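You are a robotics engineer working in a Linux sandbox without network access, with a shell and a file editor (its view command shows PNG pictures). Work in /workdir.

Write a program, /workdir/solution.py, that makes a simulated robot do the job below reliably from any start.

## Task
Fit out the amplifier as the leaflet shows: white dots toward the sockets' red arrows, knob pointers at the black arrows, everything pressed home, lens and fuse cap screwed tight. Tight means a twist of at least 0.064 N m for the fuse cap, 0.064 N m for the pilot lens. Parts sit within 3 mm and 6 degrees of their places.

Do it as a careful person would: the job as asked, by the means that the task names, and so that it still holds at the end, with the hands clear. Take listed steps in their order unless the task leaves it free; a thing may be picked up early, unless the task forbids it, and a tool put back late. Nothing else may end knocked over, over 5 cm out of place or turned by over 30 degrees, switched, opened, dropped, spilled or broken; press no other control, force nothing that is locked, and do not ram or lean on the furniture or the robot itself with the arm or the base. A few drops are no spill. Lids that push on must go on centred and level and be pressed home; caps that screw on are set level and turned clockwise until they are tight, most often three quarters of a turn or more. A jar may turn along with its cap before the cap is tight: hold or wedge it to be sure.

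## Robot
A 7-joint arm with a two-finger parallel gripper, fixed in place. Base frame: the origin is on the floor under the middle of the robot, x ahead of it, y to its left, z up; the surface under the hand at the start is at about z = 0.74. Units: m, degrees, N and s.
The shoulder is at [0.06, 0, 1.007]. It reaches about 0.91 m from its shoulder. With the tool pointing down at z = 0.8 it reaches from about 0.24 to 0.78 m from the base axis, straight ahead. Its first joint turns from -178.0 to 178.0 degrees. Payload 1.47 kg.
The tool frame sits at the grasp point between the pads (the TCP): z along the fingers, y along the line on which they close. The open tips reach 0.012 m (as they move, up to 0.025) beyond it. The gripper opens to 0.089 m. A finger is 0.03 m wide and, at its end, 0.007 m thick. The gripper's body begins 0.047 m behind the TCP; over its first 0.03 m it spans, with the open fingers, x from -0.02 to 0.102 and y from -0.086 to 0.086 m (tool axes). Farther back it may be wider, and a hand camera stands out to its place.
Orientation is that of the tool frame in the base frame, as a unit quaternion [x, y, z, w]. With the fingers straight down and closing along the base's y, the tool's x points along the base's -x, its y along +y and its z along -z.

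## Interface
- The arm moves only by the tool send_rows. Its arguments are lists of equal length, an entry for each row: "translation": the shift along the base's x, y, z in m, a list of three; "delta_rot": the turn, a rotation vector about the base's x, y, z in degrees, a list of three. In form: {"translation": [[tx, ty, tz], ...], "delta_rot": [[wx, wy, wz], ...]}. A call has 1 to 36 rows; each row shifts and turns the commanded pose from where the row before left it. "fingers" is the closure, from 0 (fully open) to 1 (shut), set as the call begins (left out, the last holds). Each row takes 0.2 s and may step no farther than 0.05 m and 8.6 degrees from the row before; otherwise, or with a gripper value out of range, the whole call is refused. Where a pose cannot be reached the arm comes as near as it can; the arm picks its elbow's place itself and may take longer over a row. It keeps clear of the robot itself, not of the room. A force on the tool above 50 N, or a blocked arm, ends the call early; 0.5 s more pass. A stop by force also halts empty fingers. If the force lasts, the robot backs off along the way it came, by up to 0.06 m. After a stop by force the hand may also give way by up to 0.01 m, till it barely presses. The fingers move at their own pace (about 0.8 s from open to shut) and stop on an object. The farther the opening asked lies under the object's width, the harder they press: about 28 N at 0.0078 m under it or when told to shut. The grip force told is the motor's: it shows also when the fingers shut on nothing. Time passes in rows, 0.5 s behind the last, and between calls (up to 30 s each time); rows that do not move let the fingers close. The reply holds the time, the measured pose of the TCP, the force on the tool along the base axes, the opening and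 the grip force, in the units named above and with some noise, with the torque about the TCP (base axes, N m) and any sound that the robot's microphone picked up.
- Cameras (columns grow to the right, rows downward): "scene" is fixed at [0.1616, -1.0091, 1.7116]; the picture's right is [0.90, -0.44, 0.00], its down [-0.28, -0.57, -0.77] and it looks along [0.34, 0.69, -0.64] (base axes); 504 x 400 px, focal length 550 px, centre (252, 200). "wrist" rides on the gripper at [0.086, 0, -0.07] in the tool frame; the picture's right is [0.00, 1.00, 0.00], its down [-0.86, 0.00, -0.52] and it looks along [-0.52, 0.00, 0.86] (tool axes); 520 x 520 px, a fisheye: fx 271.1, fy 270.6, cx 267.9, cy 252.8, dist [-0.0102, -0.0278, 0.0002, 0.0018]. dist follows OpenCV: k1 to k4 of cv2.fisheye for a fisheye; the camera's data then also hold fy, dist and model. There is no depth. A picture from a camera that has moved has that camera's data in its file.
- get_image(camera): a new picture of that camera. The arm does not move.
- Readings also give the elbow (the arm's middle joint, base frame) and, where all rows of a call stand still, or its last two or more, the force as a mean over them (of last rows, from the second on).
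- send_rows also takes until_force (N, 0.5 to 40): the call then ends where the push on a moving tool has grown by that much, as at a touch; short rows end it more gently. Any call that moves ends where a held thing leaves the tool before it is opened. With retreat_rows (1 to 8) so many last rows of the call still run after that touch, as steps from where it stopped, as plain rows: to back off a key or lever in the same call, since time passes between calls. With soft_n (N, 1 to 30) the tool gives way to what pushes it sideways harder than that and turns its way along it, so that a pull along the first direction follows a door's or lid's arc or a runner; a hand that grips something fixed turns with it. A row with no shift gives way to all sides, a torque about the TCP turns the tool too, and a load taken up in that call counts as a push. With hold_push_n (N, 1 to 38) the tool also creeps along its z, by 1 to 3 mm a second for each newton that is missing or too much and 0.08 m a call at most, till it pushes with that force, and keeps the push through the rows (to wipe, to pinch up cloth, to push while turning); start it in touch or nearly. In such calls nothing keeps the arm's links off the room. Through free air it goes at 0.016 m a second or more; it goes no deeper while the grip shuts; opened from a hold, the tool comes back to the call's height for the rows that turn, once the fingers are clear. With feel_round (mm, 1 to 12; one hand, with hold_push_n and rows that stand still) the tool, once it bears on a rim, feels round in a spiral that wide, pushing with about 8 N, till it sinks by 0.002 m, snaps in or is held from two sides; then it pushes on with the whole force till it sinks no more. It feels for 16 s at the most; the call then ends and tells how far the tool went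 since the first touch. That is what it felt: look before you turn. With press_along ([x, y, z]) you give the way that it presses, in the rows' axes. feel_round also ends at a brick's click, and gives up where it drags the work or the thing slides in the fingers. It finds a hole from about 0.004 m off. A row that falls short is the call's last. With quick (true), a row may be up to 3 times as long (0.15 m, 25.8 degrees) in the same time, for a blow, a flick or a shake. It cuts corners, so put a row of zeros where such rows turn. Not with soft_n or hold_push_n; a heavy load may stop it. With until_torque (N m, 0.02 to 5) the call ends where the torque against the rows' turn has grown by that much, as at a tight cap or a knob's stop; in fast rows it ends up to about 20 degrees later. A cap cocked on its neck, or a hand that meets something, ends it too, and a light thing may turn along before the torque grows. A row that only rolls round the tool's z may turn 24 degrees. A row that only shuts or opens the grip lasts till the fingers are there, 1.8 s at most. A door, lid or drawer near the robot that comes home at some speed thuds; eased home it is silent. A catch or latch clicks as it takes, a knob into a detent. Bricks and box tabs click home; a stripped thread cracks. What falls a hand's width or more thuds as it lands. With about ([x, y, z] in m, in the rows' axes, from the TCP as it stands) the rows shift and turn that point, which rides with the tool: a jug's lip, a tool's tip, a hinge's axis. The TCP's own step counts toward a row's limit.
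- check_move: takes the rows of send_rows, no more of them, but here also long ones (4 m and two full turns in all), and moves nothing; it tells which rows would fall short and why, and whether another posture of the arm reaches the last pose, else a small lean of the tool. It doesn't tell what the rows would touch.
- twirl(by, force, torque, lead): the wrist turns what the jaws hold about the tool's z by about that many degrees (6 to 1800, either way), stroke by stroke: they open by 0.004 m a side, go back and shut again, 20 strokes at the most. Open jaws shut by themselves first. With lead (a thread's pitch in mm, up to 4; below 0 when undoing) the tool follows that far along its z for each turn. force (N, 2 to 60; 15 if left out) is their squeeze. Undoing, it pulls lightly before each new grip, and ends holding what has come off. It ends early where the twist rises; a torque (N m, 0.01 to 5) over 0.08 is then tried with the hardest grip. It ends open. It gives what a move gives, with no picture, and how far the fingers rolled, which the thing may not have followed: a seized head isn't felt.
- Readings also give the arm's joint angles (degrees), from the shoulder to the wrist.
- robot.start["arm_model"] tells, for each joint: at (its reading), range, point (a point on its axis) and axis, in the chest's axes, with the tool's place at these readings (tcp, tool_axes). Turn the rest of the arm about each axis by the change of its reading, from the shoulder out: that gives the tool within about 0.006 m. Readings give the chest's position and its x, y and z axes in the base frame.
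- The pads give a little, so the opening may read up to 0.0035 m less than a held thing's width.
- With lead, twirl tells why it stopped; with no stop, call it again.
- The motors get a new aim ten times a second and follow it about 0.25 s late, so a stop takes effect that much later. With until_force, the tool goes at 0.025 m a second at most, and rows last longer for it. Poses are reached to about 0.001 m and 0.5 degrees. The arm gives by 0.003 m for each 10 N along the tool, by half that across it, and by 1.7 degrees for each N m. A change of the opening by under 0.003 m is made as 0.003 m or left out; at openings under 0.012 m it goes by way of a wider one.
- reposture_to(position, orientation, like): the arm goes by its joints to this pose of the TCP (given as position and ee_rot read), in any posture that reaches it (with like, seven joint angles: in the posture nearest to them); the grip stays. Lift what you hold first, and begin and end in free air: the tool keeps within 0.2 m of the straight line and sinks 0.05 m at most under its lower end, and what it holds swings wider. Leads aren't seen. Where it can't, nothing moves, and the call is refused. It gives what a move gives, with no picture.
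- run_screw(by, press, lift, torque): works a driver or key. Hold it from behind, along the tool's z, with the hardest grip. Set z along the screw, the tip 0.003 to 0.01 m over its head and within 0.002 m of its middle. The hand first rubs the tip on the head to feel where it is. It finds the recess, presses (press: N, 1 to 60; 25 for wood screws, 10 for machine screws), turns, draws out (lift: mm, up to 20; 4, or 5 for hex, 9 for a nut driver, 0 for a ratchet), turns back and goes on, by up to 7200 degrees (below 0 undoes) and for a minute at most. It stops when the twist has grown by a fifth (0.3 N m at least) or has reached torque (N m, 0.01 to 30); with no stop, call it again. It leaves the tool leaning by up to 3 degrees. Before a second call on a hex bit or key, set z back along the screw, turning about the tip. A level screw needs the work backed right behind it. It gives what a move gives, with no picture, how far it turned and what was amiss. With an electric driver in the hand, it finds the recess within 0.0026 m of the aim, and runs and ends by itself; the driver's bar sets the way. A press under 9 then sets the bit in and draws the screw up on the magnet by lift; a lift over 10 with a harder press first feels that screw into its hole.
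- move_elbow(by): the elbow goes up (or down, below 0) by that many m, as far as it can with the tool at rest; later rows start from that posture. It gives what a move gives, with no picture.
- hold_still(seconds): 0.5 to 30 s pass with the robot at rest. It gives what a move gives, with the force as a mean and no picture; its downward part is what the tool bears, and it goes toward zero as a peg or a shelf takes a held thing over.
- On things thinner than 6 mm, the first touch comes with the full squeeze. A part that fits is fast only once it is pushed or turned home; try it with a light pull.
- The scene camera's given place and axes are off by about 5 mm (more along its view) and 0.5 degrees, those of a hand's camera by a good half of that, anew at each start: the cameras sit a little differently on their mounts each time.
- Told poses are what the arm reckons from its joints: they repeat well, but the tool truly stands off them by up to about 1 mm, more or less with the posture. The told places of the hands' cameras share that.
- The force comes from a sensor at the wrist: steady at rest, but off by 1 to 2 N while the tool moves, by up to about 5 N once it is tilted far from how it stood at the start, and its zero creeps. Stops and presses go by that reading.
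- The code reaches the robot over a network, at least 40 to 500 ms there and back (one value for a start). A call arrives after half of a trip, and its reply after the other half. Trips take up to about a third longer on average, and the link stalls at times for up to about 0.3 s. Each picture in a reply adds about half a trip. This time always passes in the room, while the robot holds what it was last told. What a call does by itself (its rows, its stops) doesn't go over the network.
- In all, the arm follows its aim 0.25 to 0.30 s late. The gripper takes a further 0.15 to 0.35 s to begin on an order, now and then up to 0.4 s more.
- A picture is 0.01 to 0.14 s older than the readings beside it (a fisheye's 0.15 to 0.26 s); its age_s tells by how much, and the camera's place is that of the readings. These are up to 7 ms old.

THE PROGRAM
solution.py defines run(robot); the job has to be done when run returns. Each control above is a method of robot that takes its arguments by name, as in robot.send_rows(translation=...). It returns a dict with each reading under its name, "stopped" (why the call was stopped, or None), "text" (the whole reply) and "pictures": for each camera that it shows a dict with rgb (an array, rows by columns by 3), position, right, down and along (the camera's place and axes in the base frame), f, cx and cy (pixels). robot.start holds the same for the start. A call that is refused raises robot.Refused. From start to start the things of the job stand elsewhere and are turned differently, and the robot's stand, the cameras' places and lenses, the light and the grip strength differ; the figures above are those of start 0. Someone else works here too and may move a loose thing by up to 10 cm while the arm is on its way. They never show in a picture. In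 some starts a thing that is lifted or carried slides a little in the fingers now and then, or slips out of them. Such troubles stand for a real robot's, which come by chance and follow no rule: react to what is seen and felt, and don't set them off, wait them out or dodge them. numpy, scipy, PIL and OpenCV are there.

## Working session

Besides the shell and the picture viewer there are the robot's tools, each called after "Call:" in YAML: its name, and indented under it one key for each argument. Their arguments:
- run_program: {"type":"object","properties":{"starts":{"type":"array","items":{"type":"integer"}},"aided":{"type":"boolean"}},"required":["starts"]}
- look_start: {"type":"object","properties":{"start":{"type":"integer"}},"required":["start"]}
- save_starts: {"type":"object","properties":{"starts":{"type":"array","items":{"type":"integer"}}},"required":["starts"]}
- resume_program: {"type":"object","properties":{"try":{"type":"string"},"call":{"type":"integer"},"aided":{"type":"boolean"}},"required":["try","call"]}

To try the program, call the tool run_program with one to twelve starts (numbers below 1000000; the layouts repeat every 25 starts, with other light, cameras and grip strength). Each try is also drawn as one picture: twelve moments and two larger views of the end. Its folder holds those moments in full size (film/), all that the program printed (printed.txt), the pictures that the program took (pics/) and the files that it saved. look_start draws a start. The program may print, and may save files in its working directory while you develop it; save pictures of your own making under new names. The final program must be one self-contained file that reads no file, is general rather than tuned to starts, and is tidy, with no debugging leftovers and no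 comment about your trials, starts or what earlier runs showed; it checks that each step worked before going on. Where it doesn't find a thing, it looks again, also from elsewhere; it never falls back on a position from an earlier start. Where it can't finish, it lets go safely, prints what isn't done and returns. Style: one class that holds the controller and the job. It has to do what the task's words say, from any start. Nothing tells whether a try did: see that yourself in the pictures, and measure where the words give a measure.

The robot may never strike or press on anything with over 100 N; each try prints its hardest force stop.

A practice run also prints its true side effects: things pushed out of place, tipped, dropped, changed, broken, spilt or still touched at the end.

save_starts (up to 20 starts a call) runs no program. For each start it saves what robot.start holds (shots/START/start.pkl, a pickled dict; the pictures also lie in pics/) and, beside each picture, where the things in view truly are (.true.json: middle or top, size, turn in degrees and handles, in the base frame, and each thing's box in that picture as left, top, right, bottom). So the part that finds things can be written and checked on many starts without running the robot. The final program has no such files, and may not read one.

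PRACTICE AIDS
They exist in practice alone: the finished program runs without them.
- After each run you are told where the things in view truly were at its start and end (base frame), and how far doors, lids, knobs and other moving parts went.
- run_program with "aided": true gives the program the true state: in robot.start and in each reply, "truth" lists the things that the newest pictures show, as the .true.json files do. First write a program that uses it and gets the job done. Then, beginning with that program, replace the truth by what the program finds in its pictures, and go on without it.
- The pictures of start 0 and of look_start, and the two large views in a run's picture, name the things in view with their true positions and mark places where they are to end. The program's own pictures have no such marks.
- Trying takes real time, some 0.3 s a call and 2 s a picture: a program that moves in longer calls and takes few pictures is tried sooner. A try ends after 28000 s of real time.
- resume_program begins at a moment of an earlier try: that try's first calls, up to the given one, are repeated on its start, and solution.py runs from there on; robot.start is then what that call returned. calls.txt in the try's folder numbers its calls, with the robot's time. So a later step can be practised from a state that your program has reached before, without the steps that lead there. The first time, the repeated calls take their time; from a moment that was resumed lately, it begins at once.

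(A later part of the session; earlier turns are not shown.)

```bash
cd /workdir && cat src/40*.py src/55*.py
```

```text
    # ------------------------------------------------------------------------------ cameras

    @staticmethod
    def camera_pose(picture):
        axes = Rotation.from_matrix(np.transpose([picture["right"], picture["down"], picture["along"]]))
        return pose(1000 * np.array(picture["position"]), axes.as_matrix())

    def make_view(self, picture):
        """A picture with its camera's data, and a mask of the pixels that show the room."""
        rgb = np.asarray(picture["rgb"], np.float32)
        told, on_hand = self.camera_pose(picture), picture.get("model") == "fisheye"
        view = SimpleNamespace(rgb=rgb, told=told, pose=told @ self.eye if on_hand else told, fx=picture["f"],
                               fy=picture.get("fy", picture["f"]), cx=picture["cx"], cy=picture["cy"],
                               dist=picture["dist"] if on_hand else None, tool=self.tool())
        mask = np.ones(rgb.shape[:2], np.uint8)
        if on_hand:
            dark = cv2.blur(rgb.max(2), (3, 3)) < 6
            labels = cv2.connectedComponents(dark.astype(np.uint8))[1]
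            corners = np.isin(labels, labels[[0, 0, -1, -1], [0, -1, 0, -1]]) & dark
            mask[cv2.dilate(corners.astype(np.uint8), np.ones((9, 9))) > 0] = 0
            for side in (-1, 1):
                inner = np.vstack([grid((-16, 16), (0, 8), (0, -20)), grid((-16, 16), (0, 13), (-21, -40))]).T
                for corner in (inner[:, :3], inner[:, 3:], np.transpose(grid((-18, 18), (0, 45), (-40, -90)))):
                    edge = (corner + [0, self.width() / 2 - 1, fingertips(self.width()) + 1]) * [1, side, 1]
                    hull = cv2.convexHull(project(view, apply(view.tool, edge)).astype(np.int32))
                    cv2.fillConvexPoly(mask, hull, 0)
            mask[int(project(view, apply(view.tool, (20, 0, -45)))[1]) - 4:] = 0
        view.mask = mask.astype(np.float32)
        return view

    def snap(self, camera="wrist"):
        self.rest()
        return self.make_view(self.robot.get_image(camera=camera)["pictures"][camera])

    def look(self, target, reach, solids, sight=-Z, apart_from=(), spin=None, aims=((-0.3, 0, 1),)):
        """Takes a picture of the target from about that far and along about that line of sight.

        The aims are the directions from the camera, in the tool's axes, in which the target may lie.
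        """
        choices = grid(np.arange(0, 360, 30), (0, 15, 30, 45), (1, 1.25, 1.6), np.arange(0, 360, 30), range(len(aims)))
        azimuth, slant, extra, roll, aim = (choice[(choices[1] > 0) | (choices[0] == 0)] for choice in choices)
        lines = (along((0, 0, 0), sight) @ turn(Z, azimuth) @ turn(Y, slant))[:, :3, 2]
        eyes = target - (reach * extra)[:, None] * lines
        tools = along(eyes, lines, level(roll)) @ invert(along(self.mount[:3, 3], np.array(aims)[aim.astype(int)]))
        joints, cost = self.postures(tools, solids)
        cost += slant / 12 + (extra - 1) * 5 + np.maximum(lean(-tools[:, :3, 2]) - 45, 0) / 15 + 0.3 * (aim > 0)
        cost += np.where(clearance(tools, np.vstack([hand_balls(self.opening), self.load]), solids) < 15, np.inf, 0)
        rays = np.linspace(eyes, target - 45 * lines, 14, axis=1)
        cost += 0.4 * np.maximum(15 - distance(rays, solids).min(1), 0)
        for view in apart_from:
            apart = np.degrees(np.arccos(np.clip(lines @ unit(target - view.pose[:3, 3]), -1, 1)))
            cost += np.maximum(32 - apart, 0) / 4
        if spin is not None:
            cost += np.abs(wrap(joints[:, 6] - spin)) / 20
        best = np.argmin(cost)
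        if not np.isfinite(cost[best]):
            raise RuntimeError("no place for the camera")
        self.travel(joints[best], solids)
        return self.snap()

    # ------------------------------------------------------------------------------ finding the kit

    @staticmethod
    def match_chassis(view, centre, radius, yaws, step):
        """The best fit of the chassis's top to a view near a place: its score and pose."""
        x, y = plan_view(np.eye(4), 96, 160, step)[..., :2].transpose(2, 0, 1)
        model = np.tile(np.float32([75, 90, 110]), x.shape + (1,))
        model[(x > PANEL[0]) & (x < PANEL[1]) & (np.abs(y) < PANEL[3])] = 215, 200, 155
        model[(x > 37) & (x < 89) & (np.abs(np.abs(y) - 111) < 35)] = 40, 40, 42
        for sx, sy in SOCKETS:
            model[np.hypot(x - sx, y - sy) < 17] = 190, 185, 172
        model, best = cv2.GaussianBlur(model, (0, 0), 1.0), (-1.0, None)
        for yaw in yaws:
            frame = pose((centre[0], centre[1], 0)) @ turn(Z, yaw)
            pixels = project(view, plan_view(frame @ pose((0, 0, PLATE + 5)), 96 + radius, 160 + radius, step))
            plan = cv2.GaussianBlur(sample(view.rgb, pixels), (0, 0), 0.8)
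            seen = cv2.matchTemplate(sample(view.mask, pixels), np.ones(x.shape, np.float32), cv2.TM_CCORR) / x.size
            score = np.where(seen > 0.6, cv2.matchTemplate(plan, model, cv2.TM_CCOEFF_NORMED), 0)
            i, j = np.unravel_index(np.argmax(score), score.shape)
            if score[i, j] > best[0]:
                best = score[i, j], frame @ pose((i * step - radius, j * step - radius, 0))
        return best

    def chassis_edges(self, view, amp, reach):
        """Rim points of the gold panel and the empty sockets, their outward normals and where the view shows them."""
        x0, x1, y0, y1 = PANEL
        rim = [(x, y, PLATE - 0.3, side, 0, 0) for x, side in ((x0, -1), (x1, 1)) for y in np.linspace(y0 + 6, y1 - 6, 40)]
        rim += [(x, y, PLATE - 0.3, 0, side, 0) for y, side in ((y0, -1), (y1, 1)) for x in np.linspace(x0 + 5, x1 - 5, 12)]
        rim += [(*((x, y, SOCKET_TOP) + 16.35 * out), *out) for x, y in SOCKETS for out in level(np.arange(-150.0, 151, 15))]
        rim = np.array(rim)
        points, eye = apply(amp, rim[:, :3]), view.pose[:3, 3]
        pixels = project(view, points)
        tangent = unit(project(view, points + np.cross(Z, rim[:, 3:]) @ amp[:3, :3].T) - pixels)
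        normal = tangent[:, ::-1] * [-1, 1]
        offsets = np.arange(-reach - 1, reach + 1.01, 0.25)
        line = pixels[:, None] + offsets[:, None] * normal[:, None]
        profile = sum(sample(view.rgb[..., :2].sum(2), line + k * tangent[:, None]) for k in (-1, 0, 1)) / 6
        fall = cv2.GaussianBlur(profile[:, :-8] - profile[:, 8:], (9, 1), 2.0)
        peak = np.clip(fall.argmax(1), 1, fall.shape[1] - 2)
        a, b, c = (fall[np.arange(len(fall)), peak + k] for k in (-1, 0, 1))
        found = offsets[peak + 4] + 0.125 * (a - c) / np.minimum(a - 2 * b + c, -1e-6)
        blockers = placed(amp, CHASSIS[1:] + FITTINGS[6:]) + self.part_solids()
        rays = points[:, None] + np.arange(3, 150, 6)[:, None] * unit(eye - points)[:, None]
        good = ((b > 12) & (b >= a) & (b >= c) & (sample(view.mask, line).min(1) > 0.99)
                & (distance(rays, blockers).min(1) > 2) & (lean(eye - points) < 60))
        return rim[good, :3], normal[good], (pixels + found[:, None] * normal)[good]

    def register(self, views, amp, calibrate=False, height_known=True):
        """Fits the chassis's pose, and if asked the hand camera's mount, to edges in the views."""
        def unpack(v):
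            return amp @ pose(v[:3] * [1, 1, not height_known]) @ turn(Z, v[3]), pose(v[5:8]) @ turn(v[8:]) if calibrate else self.eye

        def misfit(v):
            frame, eye = unpack(v)
            out = []
            for view, (rim, normal, pixels) in zip(views, edges):
                view.pose = view.told @ eye
                out.append(((project(view, apply(frame, rim)) - pixels) * normal).sum(1) + v[4])
            return np.concatenate(out + [v * stiffness])

        stiffness = np.array([0.01, 0.01, 1, 0.01, 1] + [0.3, 0.3, 0.3, 1, 1, 1] * calibrate)
        v = np.zeros(len(stiffness))
        for reach in (10, 6, 3, 2) if calibrate else (6, 3, 2):
            frame, eye = unpack(v)
            for view in views:
                view.pose = view.told @ eye
            edges = [self.chassis_edges(view, frame, reach) for view in views]
            v = least_squares(misfit, v, loss="cauchy", f_scale=reach / 5).x
        errors = np.abs(misfit(v)[:-len(v)])
        self.dbg = errors, v
        if (errors < 1).sum() < max(30, 0.6 * len(errors)):
            raise RuntimeError("the chassis isn't seen well")
        return unpack(v)

    def find_kit(self):
        """Finds the chassis in the room, then measures it and the hand camera's mount from close by."""
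        views = [self.make_view(picture) for picture in self.robot.start["pictures"].values()]
        for attempt in range(4):
            score, frame = max((self.match_chassis(view, (450, 0), 600, np.arange(0, 360, 5), 6) for view in views),
                               key=lambda match: match[0])
            self.bench = self.amp = frame
            try:
                if score > 0.6:
                    return self.measure_kit()
            except RuntimeError:
                pass
            slab = [box(-1500, 1500, -1500, 1500, 600, 1010)]
            views = [self.look(500 * level(50.0 * (attempt - 1)) + TABLE * Z, 420, slab), self.snap("scene")]
        raise RuntimeError("the amplifier wasn't found")

    def measure_kit(self):
        solids = self.solids() + placed(self.bench, [box(-500, 500, -600, 600, 600, 865)])
        views = [self.look(apply(self.amp, (0, 0, PLATE)), 260, solids)]
        score, frame = self.match_chassis(views[0], self.amp[:2, 3], 48, heading(self.amp[:, 0]) + np.arange(-6, 7), 2)
        if score < 0.7:
            raise RuntimeError("the chassis isn't where it seemed to be")
        self.bench = self.amp = frame
        for y, sight, spin in ((60, (0.4, 0, -1), 140), (-60, (0.4, 0, -1), -140), (-60, (0, 0.4, -1), -70), (60, (0, -0.4, -1), 70)):
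            views.append(self.look(apply(frame, (-20, y, PLATE)), 190, solids, frame[:3, :3] @ sight, spin=spin))
        self.bench = self.amp = frame = self.register(views, frame, calibrate=True, height_known=False)[0]
        height = self.press(apply(frame, (15, 15, PLATE)))
        if abs(height) > 5:
            raise RuntimeError("the chassis isn't as high as it seemed to be")
        self.amp, self.eye = self.register(views, pose(height * Z) @ frame, calibrate=True)
        self.bench = self.amp
        for part in self.parts:
            part.at = self.stand(part.kind)

    def inspect(self, part):
        """Looks at a loose part from two sides and corrects its pose; gives the views, or None if it isn't there."""
        kind = part.kind
        for _ in range(3):
            target, solids, reach = middle(kind, part.at), self.solids(), 140 + kind.height / 2
            aslant = (kind.keyed or kind is FUSE) and lean(part.at[:3, 2]) < 20
            try:
                views = [self.look(target, reach, solids, 0.7 * aslant * unit(target * [1, 1, 0]) - Z)]
                views.append(self.look(target, reach, solids, apart_from=views))
            except RuntimeError:
                return None
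            quality, at = self.detect(part, views, target, (15 + kind.height / 2,) * 2)
            if quality < kind.least:
                quality, at = self.detect(part, views, target, (150, 150))
            if quality < kind.least:
                return None
            swapped = kind is KNOB and at[:3, 2] @ part.at[:3, 2] < -0.5
            part.at, part.quality = upturned(kind, at) if swapped else at, quality
            if np.linalg.norm(middle(kind, at) - target) < 40:
                return views
        return None

    def candidates(self, part):
        """The poses in which a loose part may be found: its last one, then those that surveys show, best first."""
        if part.at is not None:
            yield part.at
        refuted = []
        for stations in SURVEYS:
            part.at = None
            views = self.survey(stations, part)
            for _ in range(5):
                part.at = None
                quality, at = max((self.detect(part, views, apply(self.bench, centre), reach, refuted) for centre, reach in REGIONS),
                                  key=lambda fit: fit[0])
                if quality < 0.15:
                    break
                refuted.append(middle(part.kind, at))
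                yield at

    def locate(self, part):
        """Finds a loose part and its neighbours from close by; searches the bench if it is gone."""
        for part.at in self.candidates(part):
            views = self.inspect(part)
            if views:
                self.follow_neighbours(part, views)
                return views
        part.at = None
        raise RuntimeError(f"the {part.kind.name} wasn't found")

    def follow_neighbours(self, part, views):
        for other in self.parts:
            if other is not part and other.at is not None and not other.fitted and other.kind is not FUSE:
                centre = middle(other.kind, other.at)
                if np.linalg.norm(centre - middle(part.kind, part.at)) < 50 + other.kind.height / 2 + part.kind.height / 2:
                    quality, at = self.detect(other, views, centre, (40, 40))
                    if quality > other.kind.least and np.linalg.norm(middle(other.kind, at) - centre) < 50:
                        other.at = at

    def dot_in(self, view, part):
        """The heading of a standing valve's white dot, if the view shows it, and the heading that it is seen from."""
        at = along(part.at[:3, 3], part.at[:3, 2], view.pose[:3, 3] - part.at[:3, 3])
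        shifts = np.arange(-2.5, 2.51, 0.1)
        scores = self.rate(part.kind.collar, at @ pose(np.outer(shifts, Y)), [self.read(view)], None)
        at = at @ pose(np.average(shifts, weights=np.exp(40 * (scores - scores.max()))) * Y)
        at = along(at[:3, 3], at[:3, 2], view.pose[:3, 3] - at[:3, 3])
        height, angle = np.meshgrid(np.arange(10, 36.1, 0.4), np.arange(-75, 75.1, 1.5), indexing="ij")
        band = sample(view.rgb / np.float32(self.white), project(view, apply(at, 15.5 * level(angle) + height[..., None] * Z))).min(2)
        y, x = np.mgrid[-11:12, -11:12] * 0.4
        disc, ring = np.hypot(x, y) < 2.2, (np.hypot(x, y) > 3.7) & (np.hypot(x, y) < 4.6)
        inner = cv2.erode(band, disc.astype(np.uint8))
        outer = cv2.filter2D(band, -1, np.float32(ring / ring.sum()))
        contrast = (inner - outer) / (outer + 0.15) * (np.abs(height - part.kind.dot) < 4) * (np.abs(angle) < 58)
        i, j = np.unravel_index(contrast.argmax(), contrast.shape)
        facing = heading(at[:3, 0])
        self.dbg = band, contrast.max(), height[i, j]
        if contrast[i, j] < 0.25:
            return None, facing
        near = np.hypot(height - height[i, j], (angle - angle[i, j]) * 0.27) < 4.2
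        weight = np.clip(band - (inner[i, j] + outer[i, j]) / 2, 0, inner[i, j] - outer[i, j]) * near
        return facing + np.average(angle, weights=weight), facing

    def find_dot(self, part):
        """Looks round a standing valve and turns its pose so that x points to its white dot."""
        solids, foot = self.solids(), part.at[:3, 3]
        headings, seen = np.arange(0, 360, 10), []
        side = heading(self.shoulder - foot)
        for _ in range(7):
            view = self.look(foot + part.kind.dot * Z + 15 * level(side), 150, solids, -level(side) - 1.1 * Z, aims=WIDE_AIMS)
            dot, facing = self.dot_in(view, part)
            if dot is not None and (abs(wrap(dot - facing)) < 28 or abs(wrap(dot - side)) < 8):
                part.at = along(foot, part.at[:3, 2], level(dot))
                return
            seen += [facing, side]
            unseen = np.abs(wrap(headings[:, None] - np.array(seen))).min(1)
            side = dot if dot is not None else headings[np.minimum(unseen, 90).argmax()]
        raise RuntimeError(f"the {part.kind.name}'s dot wasn't seen")

    def end_is_closed(self, shield, end):
        """Looks at an end of a shield, given as a pose with z outward, for the lid with its small hole."""
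        view = self.look(end[:3, 3], 150, self.solids(), -end[:3, 2] - 0.8 * Z, aims=WIDE_AIMS)
        x, y = grid(np.arange(-5, 5.1, 0.5), np.arange(-5, 5.1, 0.5))
        circles = np.array([2.4, 4.5, 7.2, 9.5])[:, None, None] * level(np.arange(0.0, 360, 15)) + np.stack([x, y, 0 * x], -1)[:, None, None]
        logs = np.log(sample(view.rgb, project(view, apply(end, circles))) + 10)
        core, inner, outer, face = np.moveaxis(logs @ np.transpose([[1 / 3, 1 / 3, 1 / 3], [3, -3, 0], [0, -3, 3]]), 1, 0)
        step = np.percentile(((outer - inner) * unit((outer - inner).mean(1, keepdims=True))).sum(2), 20, axis=1)
        ratio = (step / (np.linalg.norm([inner - core, face - outer], axis=3).sum(0).mean(1) + 0.04)).max()
        self.dbg = ratio, unit(view.pose[:3, 3] - end[:3, 3]) @ end[:3, 2]
        return ratio > 0.6

    def find_open_end(self, shield):
        """Turns a shield's pose so that its foot is the open end."""
        ends = [shield.at @ pose(SHIELD.height * Z), shield.at @ turn(X, 180)]
        outlook = [distance(apply(end, 30 * Z)[None] + 20 * Z, self.solids(shield))[0]
                   + 30 * end[:3, 2] @ (3 * Z + unit((self.shoulder - end[:3, 3]) * [1, 1, 0])) for end in ends]
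        which = np.argmax(outlook)
        if self.end_is_closed(shield, ends[which]) == bool(which):
            shield.at = upturned(SHIELD, shield.at)

    @staticmethod
    def pointer_in(view, at):
        """The heading of the dark line on a standing knob, if the view shows it."""
        top, grey = apply(at, KNOB.height * Z), view.rgb.sum(2)
        along_line, across = np.arange(3, 8.6, 0.25), np.arange(-2.4, 2.41, 0.1)
        strip = along_line[:, None, None] * X + across[:, None] * Y
        frames = pose(top) @ turn(Z, np.arange(0, 360, 5))
        shades = sample(grey, project(view, apply(frames, strip.reshape(-1, 3)))).reshape(len(frames), *strip.shape[:2])
        light = np.median(shades)
        best = shades[..., np.abs(across) < 1].mean((1, 2)).argmin()
        if shades[best].min(1).mean() > 0.8 * light:
            return None
        frame = frames[best]
        for _ in range(3):
            shade = sample(grey, project(view, apply(frame, strip)))
            dark = np.maximum(0.8 * np.percentile(shade, 75, axis=1) + 0.2 * shade.min(1) - shade.T, 0)
            slope, offset = np.polyfit(along_line, across @ dark / (dark.sum(0) + 1e-6), 1)
            frame = frame @ pose(offset * Y) @ turn(Z, np.degrees(np.arctan(slope)))
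        return heading(frame[:3, 0])

    def find_pointer(self, knob, views):
        """Turns the pose of a knob that stands on either end so that x is its pointer, or that it stands on its head."""
        at = pose(middle(KNOB, knob.at) - KNOB.height / 2 * Z)
        pointers = [level(angle) for angle in (self.pointer_in(view, at) for view in views) if angle is not None]
        knob.at = along(at[:3, 3], Z, sum(pointers)) if pointers else upturned(KNOB, at)

    def check_chassis(self):
        """Measures the chassis's place anew, since it stands loose."""
        view = self.look(apply(self.amp, (-55, 0, PLATE)), 215, self.solids())
        try:
            amp = self.register([view], self.amp)[0]
        except RuntimeError:
            rough = self.match_chassis(view, self.amp[:2, 3], 120, heading(self.amp[:, 0]) + np.arange(-20, 21, 2), 2)[1]
            amp = self.register([view], pose(self.amp[2, 3] * Z) @ rough)[0]
        amp[2, 3] = self.amp[2, 3]
        for part in self.parts:
            if part.fitted:
                part.at = amp @ invert(self.amp) @ part.at
        self.amp = amp
```

```bash
cd /workdir && cat src/50*.py
```

```text
    # ------------------------------------------------------------------------------ finding parts

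    def read(self, view):
        """Adds to a view how much each pixel speaks for each material, its edges, and how far it sees freely."""
        if hasattr(view, "votes"):
            return view
        groups = [(placed(self.bench, [box(*TABLE_TOP, 700, TABLE)]), ["table"]), (placed(self.bench, GROUND[1:]), ["board"]),
                  (placed(self.bench, HOLDERS), ["white", "board"]), (placed(self.bench, [LABEL]), ["white", "cream", "grey"]),
                  (placed(self.bench, [LEADS]), ["table", "red", "wine", "blue", "rust", "black", "grey"]),
                  (placed(self.amp, CHASSIS[:1]), ["plate", "gold", "black"]), (placed(self.amp, CHASSIS[1:]), ["black", "grey"]),
                  (placed(self.amp, FITTINGS), ["white", "black", "gold"]), (placed(self.bench, SURROUNDINGS), [])]
        view.rays = pixel_rays(view, 2)
        depth, which = cast(view.pose[:3, 3], view.rays, [solid for solids, _ in groups for solid in solids])
        size = view.rgb.shape[1::-1]
        group = np.repeat([*range(len(groups)), len(groups) - 1], [len(solids) for solids, _ in groups] + [1])[which]
        group = cv2.resize(group.astype(np.uint8), size, interpolation=cv2.INTER_NEAREST)
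        view.depth = cv2.resize(depth, size, interpolation=cv2.INTER_NEAREST) * view.mask
        view.free = view.depth.copy()

        smooth = cv2.GaussianBlur(view.rgb, (0, 0), 0.6)
        plain = [(group == index) & (view.depth > 0) & (view.depth < 500 + 1500 * (view.dist is None)) for index in (0, 1)]
        for pixels, tint in zip(plain[::-1], ((0.61, 0.51, 0.43), 1)):
            if pixels.sum() > 4000:
                tints = smooth[pixels][::5]
                brightness = tints.sum(1)
                low, high = np.percentile(brightness, (45, 80))
                self.white = tints[(brightness >= low) & (brightness <= high)].mean(0) / tint
        logs = np.log(smooth / np.float32(self.white) / 1.04 + 0.04)
        view.colour = colour = cv2.transform(logs, np.float32([[1 / 3, 1 / 3, 1 / 3], [1, -1, 0], [0, -1, 1]]))
        likely = {}
        for name, modes in COLOURS.items():
            modes = np.float32(modes)
            if name == "board" and plain[1].sum() > 4000:
                modes[:, 1:3] += np.clip(np.median(colour[plain[1]][::5, 1:], 0) - modes[0, 1:3], -0.04, 0.04)
            squares = [cv2.transform(((colour - mode[:3]) / mode[3:]) ** 2, np.ones((1, 3), np.float32)) for mode in modes]
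            likely[name] = sum(np.exp(-0.5 * square) / (2 * mode[3:].prod()) for square, mode in zip(squares, modes))
        glare = np.float32(600) * ((smooth.max(2) > 250) & (smooth.min(2) > 200))
        for name in ("cream", "white", "metal", "chrome", "gold"):
            likely[name] += glare * (2 if name == "cream" else 1)
        view.bare = np.float32((group == 0) & (likely["table"] > 20))

        # The plain table lets faint edges count, and anything with much shading on it may be polished metal.
        contrast = colour * np.float32([1, 2.5, 2.5])
        dx, dy = (cv2.Sobel(contrast, cv2.CV_32F, *order, scale=0.125) for order in ((1, 0), (0, 1)))
        gain = cv2.blur(np.float32(1 + 6 * (group == 0)), (3, 3))[..., None]
        view.slopes = gain * np.dstack([(dx * dx).sum(2), 2 * (dx * dy).sum(2), (dy * dy).sum(2)])
        shading = cv2.GaussianBlur(np.hypot(*(cv2.GaussianBlur(d[..., 0], (0, 0), 1.2) for d in (dx, dy))), (0, 0), 2)
        shiny = (group == 0) * (1 - 1 / (1 + (shading / 0.018) ** 4))

        behind = np.zeros(group.shape, np.float32)
        for index, (_, names) in enumerate(groups[:-1]):
            near = cv2.dilate((group == index).astype(np.uint8), np.ones((5, 5)))
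            behind = np.maximum(behind, near * np.max([likely[name] for name in names], 0))
        likely["any"] = 10.0
        votes = np.array([likely[name] / (likely[name] + behind * (1 - shiny * (name == "metal")) + 5 * (name != "any")) - 0.3
                          for name in MATERIALS])
        votes[:3] += (group == len(groups) - 1) * -np.minimum(votes[:3], 0)
        votes[3:] *= group != len(groups) - 1
        view.votes = np.float32(votes)
        return view

    def hide(self, views, part):
        """Keeps the pixels that show other parts from counting for this one."""
        solids = self.part_solids(part)
        for view in views:
            covered = cast(view.pose[:3, 3], self.read(view).rays, solids)[1] >= 0
            view.free = view.depth * cv2.resize(np.uint8(~covered), view.depth.shape[::-1], interpolation=cv2.INTER_NEAREST)

    @staticmethod
    def evidence(kind, poses, view):
        """How much a view speaks for each pose of a part, and how much it could at best."""
        eye = view.pose[:3, 3]
        if kind.round:
            poses = along(poses[:, :3, 3], poses[:, :3, 2], eye - middle(kind, poses))
        sight = unit(np.einsum("nij,ni->nj", poses[:, :3, :3], eye - middle(kind, poses)))

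        def locate(points):
            world = apply(poses, points).astype(np.float32)
            pixels = project(view, world)
            return pixels, sample(view.free, pixels) > np.linalg.norm(world - eye, axis=-1) - 8

        spots, edges = kind.spots, kind.edges
        pixels, seen = locate(spots[:, :3])
        weight = spots[:, 6] * np.where(spots[:, 3:6].any(1), np.maximum(sight @ spots[:, 3:6].T, 0), 1)
        if kind is GUARD:
            ray = apply(invert(poses), eye)[:, None] - spots[:, :3]
            cross = spots[:, :2] + ray[..., :2] * ((100 - spots[:, 2]) / np.maximum(ray[..., 2], 1e-3))[..., None]
            weight *= (spots[:, 2] > 99) | (np.abs(cross) > (68, 22)).any(-1)
        pixels[..., 1] += spots[:, 7] * view.votes.shape[1]
        score = (seen * weight * sample(view.votes.reshape(-1, view.votes.shape[2]), pixels)).sum(1)
        shown = (seen * weight).sum(1) / (weight.sum(1) + 1e-6)

        pixels, seen = locate(edges[:, :3])
        tangent = project(view, apply(poses, edges[:, :3] + edges[:, 3:6])) - pixels
        facing = np.clip(5 * np.maximum(sight @ edges[:, 6:9].T, sight @ edges[:, 9:12].T), 0, 1)
        length = 4 * facing * edges[:, 12] * np.sqrt(np.maximum(1 - (sight @ edges[:, 3:6].T) ** 2, 0))
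        tx, ty = np.moveaxis(unit(tangent), -1, 0)
        slopes = sample(view.slopes, pixels)
        across = np.sqrt(np.maximum(slopes[..., 0] * ty * ty - slopes[..., 1] * tx * ty + slopes[..., 2] * tx * tx, 0))
        score += (seen * length * (across / (across + 0.08) - 0.25)).sum(1)
        return score, (0.7 * weight.sum(1) + 0.5 * length.sum(1)) * (0.25 + 0.75 * shown)

    def rate(self, kind, poses, views, support):
        """The evidence for poses of a part, less a forfeit where it would float or sink into its support."""
        score, upright = np.zeros(len(poses)), (lean(poses[:, :3, 2]) < 30) & (kind.standing is not None)
        for looks, which in ((kind.standing, upright), (kind, ~upright)):
            if which.any():
                found, possible = np.sum([self.evidence(looks, poses[which], view) for view in views], 0)
                score[which] = found / (possible + 1)
        score -= upright * (0.1 + lean(poses[:, :3, 2]) / 100)
        if support:
            resting = along(poses[:, :3, 3], poses[:, :3, 2], -Z) if kind.round else poses
            gaps = distance(apply(resting, kind.skin), support, 5.0)
            upper = kind.skin[:, 2] > kind.height / 2
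            low, high = gaps[:, ~upper].min(1), gaps[:, upper].min(1)
            forfeit = 6 * np.maximum(-gaps.min(1) - 0.7, 0) + 2 * np.abs(np.minimum(low, high)) + 0.5 * np.abs(np.maximum(low, high))
            score -= forfeit / 250
            if kind.round:
                centre = middle(kind, poses)
                raised = centre[:, 2] - self.ground(centre) - kind.radius
                score -= 0.008 * np.clip(raised - 4, 0, 20) * (lean(poses[:, :3, 2]) > 20)
        return score

    def refine(self, kind, at, views, support, spread, rounds=12):
        """Improves a pose by random search; the spread is that of shifts along and turns about its own axes."""
        rng, half = np.random.default_rng(0), pose(kind.height / 2 * Z)
        mean, root, best = np.zeros(6), np.diag(np.asarray(spread, float)), (-np.inf, at)
        for _ in range(rounds):
            noise = rng.standard_normal((24, 6))
            steps = mean + np.vstack([noise, -noise, np.zeros(6)]) @ root.T
            poses = at @ half @ pose(steps[:, :3]) @ turn(steps[:, 3:]) @ invert(half)
            scores = self.rate(kind, poses, views, support)
            order = np.argsort(-scores)[:10]
            if scores[order[0]] > best[0]:
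                best = scores[order[0]], poses[order[0]]
            offsets = steps[order] - mean
            values, vectors = np.linalg.eigh(0.3 * root @ root.T + 0.06 * offsets.T @ offsets)
            mean, root = steps[order].mean(0), vectors * np.sqrt(np.maximum(values, 0))
        return best

    def support(self, part):
        """What a part could rest on."""
        return placed(self.bench, GROUND + HOLDERS) + placed(self.amp, CHASSIS + FITTINGS) + self.part_solids(part)

    def ground(self, points):
        """The height of the table, the board or the chassis under points."""
        kit, amp = apply(invert(self.bench), points), apply(invert(self.amp), points)
        on_board = (np.abs(kit[..., 0] - 40) < 150) & (np.abs(kit[..., 1]) < 350)
        on_amp = (np.abs(amp[..., 0]) < 95) & (np.abs(amp[..., 1]) < 160)
        return self.bench[2, 3] + np.select([on_amp, on_board], [PLATE, BOARD], TABLE)

    def guesses(self, kind, spot):
        """Rough poses of a part whose key colour shows at a spot."""
        floor = np.array([spot[0], spot[1], self.ground(spot)])
        if kind is GUARD:
            yaw, x, z = grid(np.arange(0, 360, 10), (-24, -12, 0, 12, 24), (66, 78, 90))
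            lying = turn(Z, yaw) @ turn(X, 90) @ pose(np.stack([-x, 0 * x, -z], -1))
            return pose(floor + 25 * Z) @ lying
        coloured = kind.spots[:, 7] == MATERIALS.index(kind.key)
        key = np.average(kind.spots[coloured, 2], weights=kind.spots[coloured, 6])
        if kind.height > 40:
            yaw, tilt, slide = grid(np.arange(0, 360, 12), (90,), (-16, -8, 0, 8, 16) if kind.key in ("blue", "metal") else (0,))
        else:
            yaw, tilt, slide = grid(np.arange(0, 360, 20), (30, 90, 135, 165)[:2 if kind is KNOB else 4], (kind.height / 2 - key,))
        lying = pose(floor + kind.radius * Z) @ turn(Z, yaw) @ turn(Y, tilt) @ pose(-(key + slide)[:, None] * Z)
        x, y = grid((-6, 0, 6), (-6, 0, 6))
        return np.concatenate([lying, pose(floor + np.stack([x, y, 0 * x], -1))])

    def spots(self, kind, views, centre, reach):
        """Places within reach of the centre where the views show a part's key colour."""
        step = 3
        points = plan_view(pose(centre) @ pose(rot=self.bench[:3, :3]), reach[0], reach[1], step)
        points[..., 2] = self.ground(points) + kind.show
        beside = (points[..., 2] < PLATE - 20 + kind.show) | (max(reach) < 200)
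        total, weights, found = 0, 0.05, []
        for view in views:
            pixels, away = project(view, points), view.pose[:3, 3] - points
            span = np.linalg.norm(away, axis=-1)
            weight = (sample(view.free, pixels) > span - 8) * (away[..., 2] / span) ** 6 * (300 / span) ** 2
            votes = view.votes[[MATERIALS.index(kind.key), -1]]
            total, weights = total + weight[..., None] * sample(np.dstack(votes), pixels), weights + weight
        shares = total / weights[..., None]
        blurred = cv2.GaussianBlur(shares, (0, 0), min(kind.radius, 40) / 2.2 / step)
        if kind is SHIELD.standing:
            blurred = cv2.GaussianBlur(shares, (0, 0), 0.8) - 2 * blurred - 0.6
        for strength in cv2.split(blurred):
            peaks = (strength == cv2.dilate(strength, np.ones((7, 7)))) & (strength > -0.2) & (weights > 0.1) & beside
            found.append(points[peaks][np.argsort(-strength[peaks])])
        return np.vstack([found[0][:6 + 3 * kind.count], found[1][:8 * (kind.height < 40)]])

    def detect(self, part, views, centre, reach, refuted=()):
        """The best pose for a part within reach of the centre, and how well the views bear it out."""
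        kind, support, rough = part.kind, self.support(part), []
        self.hide(views, part)
        likely = [at for at in (part.last if part.at is None else part.at, self.stand(kind)) if at is not None
                  and np.abs(apply(invert(pose(centre, self.bench[:3, :3])), middle(kind, at))[:2] / reach).max() < 1]
        if kind.standing:
            likely += [upturned(kind, at) for at in likely]
            likely += [pose(spot - kind.height * Z) for spot in self.spots(kind.standing, views, centre, reach)]
        for poses in [self.guesses(kind, spot) for spot in self.spots(kind, views, centre, reach)] + [at[None] for at in likely]:
            near = self.nearest(views, middle(kind, poses[0]))
            scores = self.rate(kind, poses, near, None) + 0.2 * (len(poses) == 1)
            for _ in range(3):
                index = scores.argmax()
                rough.append((scores[index], poses[index], near))
                scores[poses[:, :3, 2] @ poses[index, :3, 2] > 0.75] = -9
        rough = [guess for guess in rough if all(np.linalg.norm(middle(kind, guess[1]) - place) > 35 for place in refuted)]
        rough.sort(key=lambda guess: -guess[0])
        spread = [3, 3, 6 if kind.height > 40 else 3] + [8, 8, 12 * (kind is GUARD)]
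        fits = [(*self.refine(kind, at, near, support, spread, 8), near) for score, at, near in rough[:12] if score > -1]
        fits.sort(key=lambda fit: distance(middle(kind, fit[1])[None], placed(self.bench, GROUND[1:]), 200)[0] / 1200 - fit[0])
        fits = [fit for fit in fits if np.linalg.norm(middle(kind, fit[1]) - middle(kind, fits[0][1])) < 60]
        return max((self.polish(kind, at, near, support) for _, at, near in fits[:2]), key=lambda fit: fit[0], default=(0, None))

    def stand(self, kind):
        """The pose of the guard or the fuse in its stand on the board."""
        return self.bench @ STANDS[kind.name] if kind.name in STANDS else None

    def polish(self, kind, at, views, support):
        """The best pose near a rough one; a part that seems to stand is taken to stand straight."""
        for size in (2.0, 1.0):
            score, at = self.refine(kind, at, views, support, size * np.array([1, 1, 1, 3, 3, 3 * (kind is GUARD)]), 14)
        stand = self.stand(kind)
        if stand is not None and np.linalg.norm(middle(kind, at) - middle(kind, stand)) < 12 and lean(at[:3, 2]) < 20:
            return score, stand
        seats = np.vstack([apply(self.bench, [(x, y, BOARD + 1) for x, y in RINGS]),
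                           apply(self.amp, [(x, y, VALVE_FOOT) for x, y in SOCKETS])])
        apart = np.linalg.norm(seats - at[:3, 3], axis=1)
        if kind.keyed and lean(at[:3, 2]) < 30 and apart.min() < 25:
            return score, pose(seats[apart.argmin()])
        on_head = kind in (SHIELD, KNOB, CAP) and lean(at[:3, 2]) > 140
        if on_head or (kind.round and lean(at[:3, 2]) < 40):
            foot = middle(kind, at) * [1, 1, 0]
            foot[2] = self.ground(foot) + kind.keyed
            plumb = along(foot, Z, at[:3, 0])
            plumb = self.refine(kind, upturned(kind, plumb) if on_head else plumb, views, support, [1.5, 1.5, 0, 0, 0, 0])
            foot[:2], ring = plumb[1][:2, 3], level(np.arange(0.0, 360, 30))
            rim = self.ground(foot + (kind.radius - 2) * ring)
            open_ground = np.abs(distance(foot + (kind.radius + 3) * ring + 3 * Z, support) - 3).max() < 0.5
            if plumb[0] > score - (0.2 if open_ground else 0.07) and rim.max() < foot[2] + 1:
                return plumb
        return score, at

    @staticmethod
    def nearest(views, point):
        """The views that show a point best."""
        def merit(view):
            away = view.pose[:3, 3] - point
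            span = np.linalg.norm(away)
            ring = point + 20 * level(np.arange(0.0, 360, 60)) + 10 * Z
            return (sample(view.depth, project(view, ring)) > span - 45).mean() * away[2] / span ** 2
        ranked = sorted(views, key=merit, reverse=True)
        return [view for view in ranked[:3] if merit(view) >= 0.25 * merit(ranked[0])]

    def survey(self, stations, sought=None):
        """Looks over the bench for the loose parts but the sought one, and for bare places on the table; gives the views."""
        solids, views = self.solids() + placed(self.bench, [box(-500, 500, -600, 600, 600, 855)]), []
        for x, y in stations:
            try:
                views.append(self.look(apply(self.bench, (x, y, BOARD)), 310, solids))
            except RuntimeError:
                continue
        if len(views) < 4:
            raise RuntimeError("the bench can't be looked over")
        self.take_stock(views, sought)
        return views

    def check_rings(self, views, loose):
        """Finds the valves that stand in the rings on the board."""
        self.hide(views, None)
        for x, y in RINGS:
            at = self.bench @ pose((x, y, BOARD + 1))
            near = self.nearest(views, at[:3, 3])
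            rated = [(self.refine(kind, at, near, None, (1, 1, 0, 0, 0, 0), 4)[0], kind) for kind in KINDS if kind.keyed]
            quality, kind = max(rated, key=lambda pair: pair[0])
            for part in [part for part in loose if part.kind is kind and part.at is None and quality > 0.56][:1]:
                part.at, part.quality = at, quality

    def take_stock(self, views, sought=None):
        """The fuse is too small for these views; it is looked for in its stand from close by."""
        loose = [part for part in self.parts if not part.fitted and part.kind is not FUSE and part is not sought]
        for part in loose:
            part.at, part.last = None, part.at
        self.check_rings(views, loose)
        for (centre, reach), least in zip(REGIONS, (0.25, 0.4)):
            for part in loose:
                if part.at is None:
                    quality, at = self.detect(part, views, apply(self.bench, centre), reach)
                    part.at, part.quality = at if quality > least else None, quality
        x0, x1, y0, y1 = TABLE_TOP
        x, y = grid(np.arange(x0 + 110, x1 - 100, 30), np.arange(y0 + 110, 520, 30))
        spots = apply(self.bench, np.stack([x, y, TABLE + 0 * x], -1))
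        discs = spots[:, None] + np.vstack([radius * level(np.arange(0.0, 360, 15)) for radius in (15, 30, 45, 60)])
        bare = np.max([sample(view.bare * view.mask, project(view, discs)) for view in views], 0)
        self.bare = spots[bare.mean(1) > 0.97]
```

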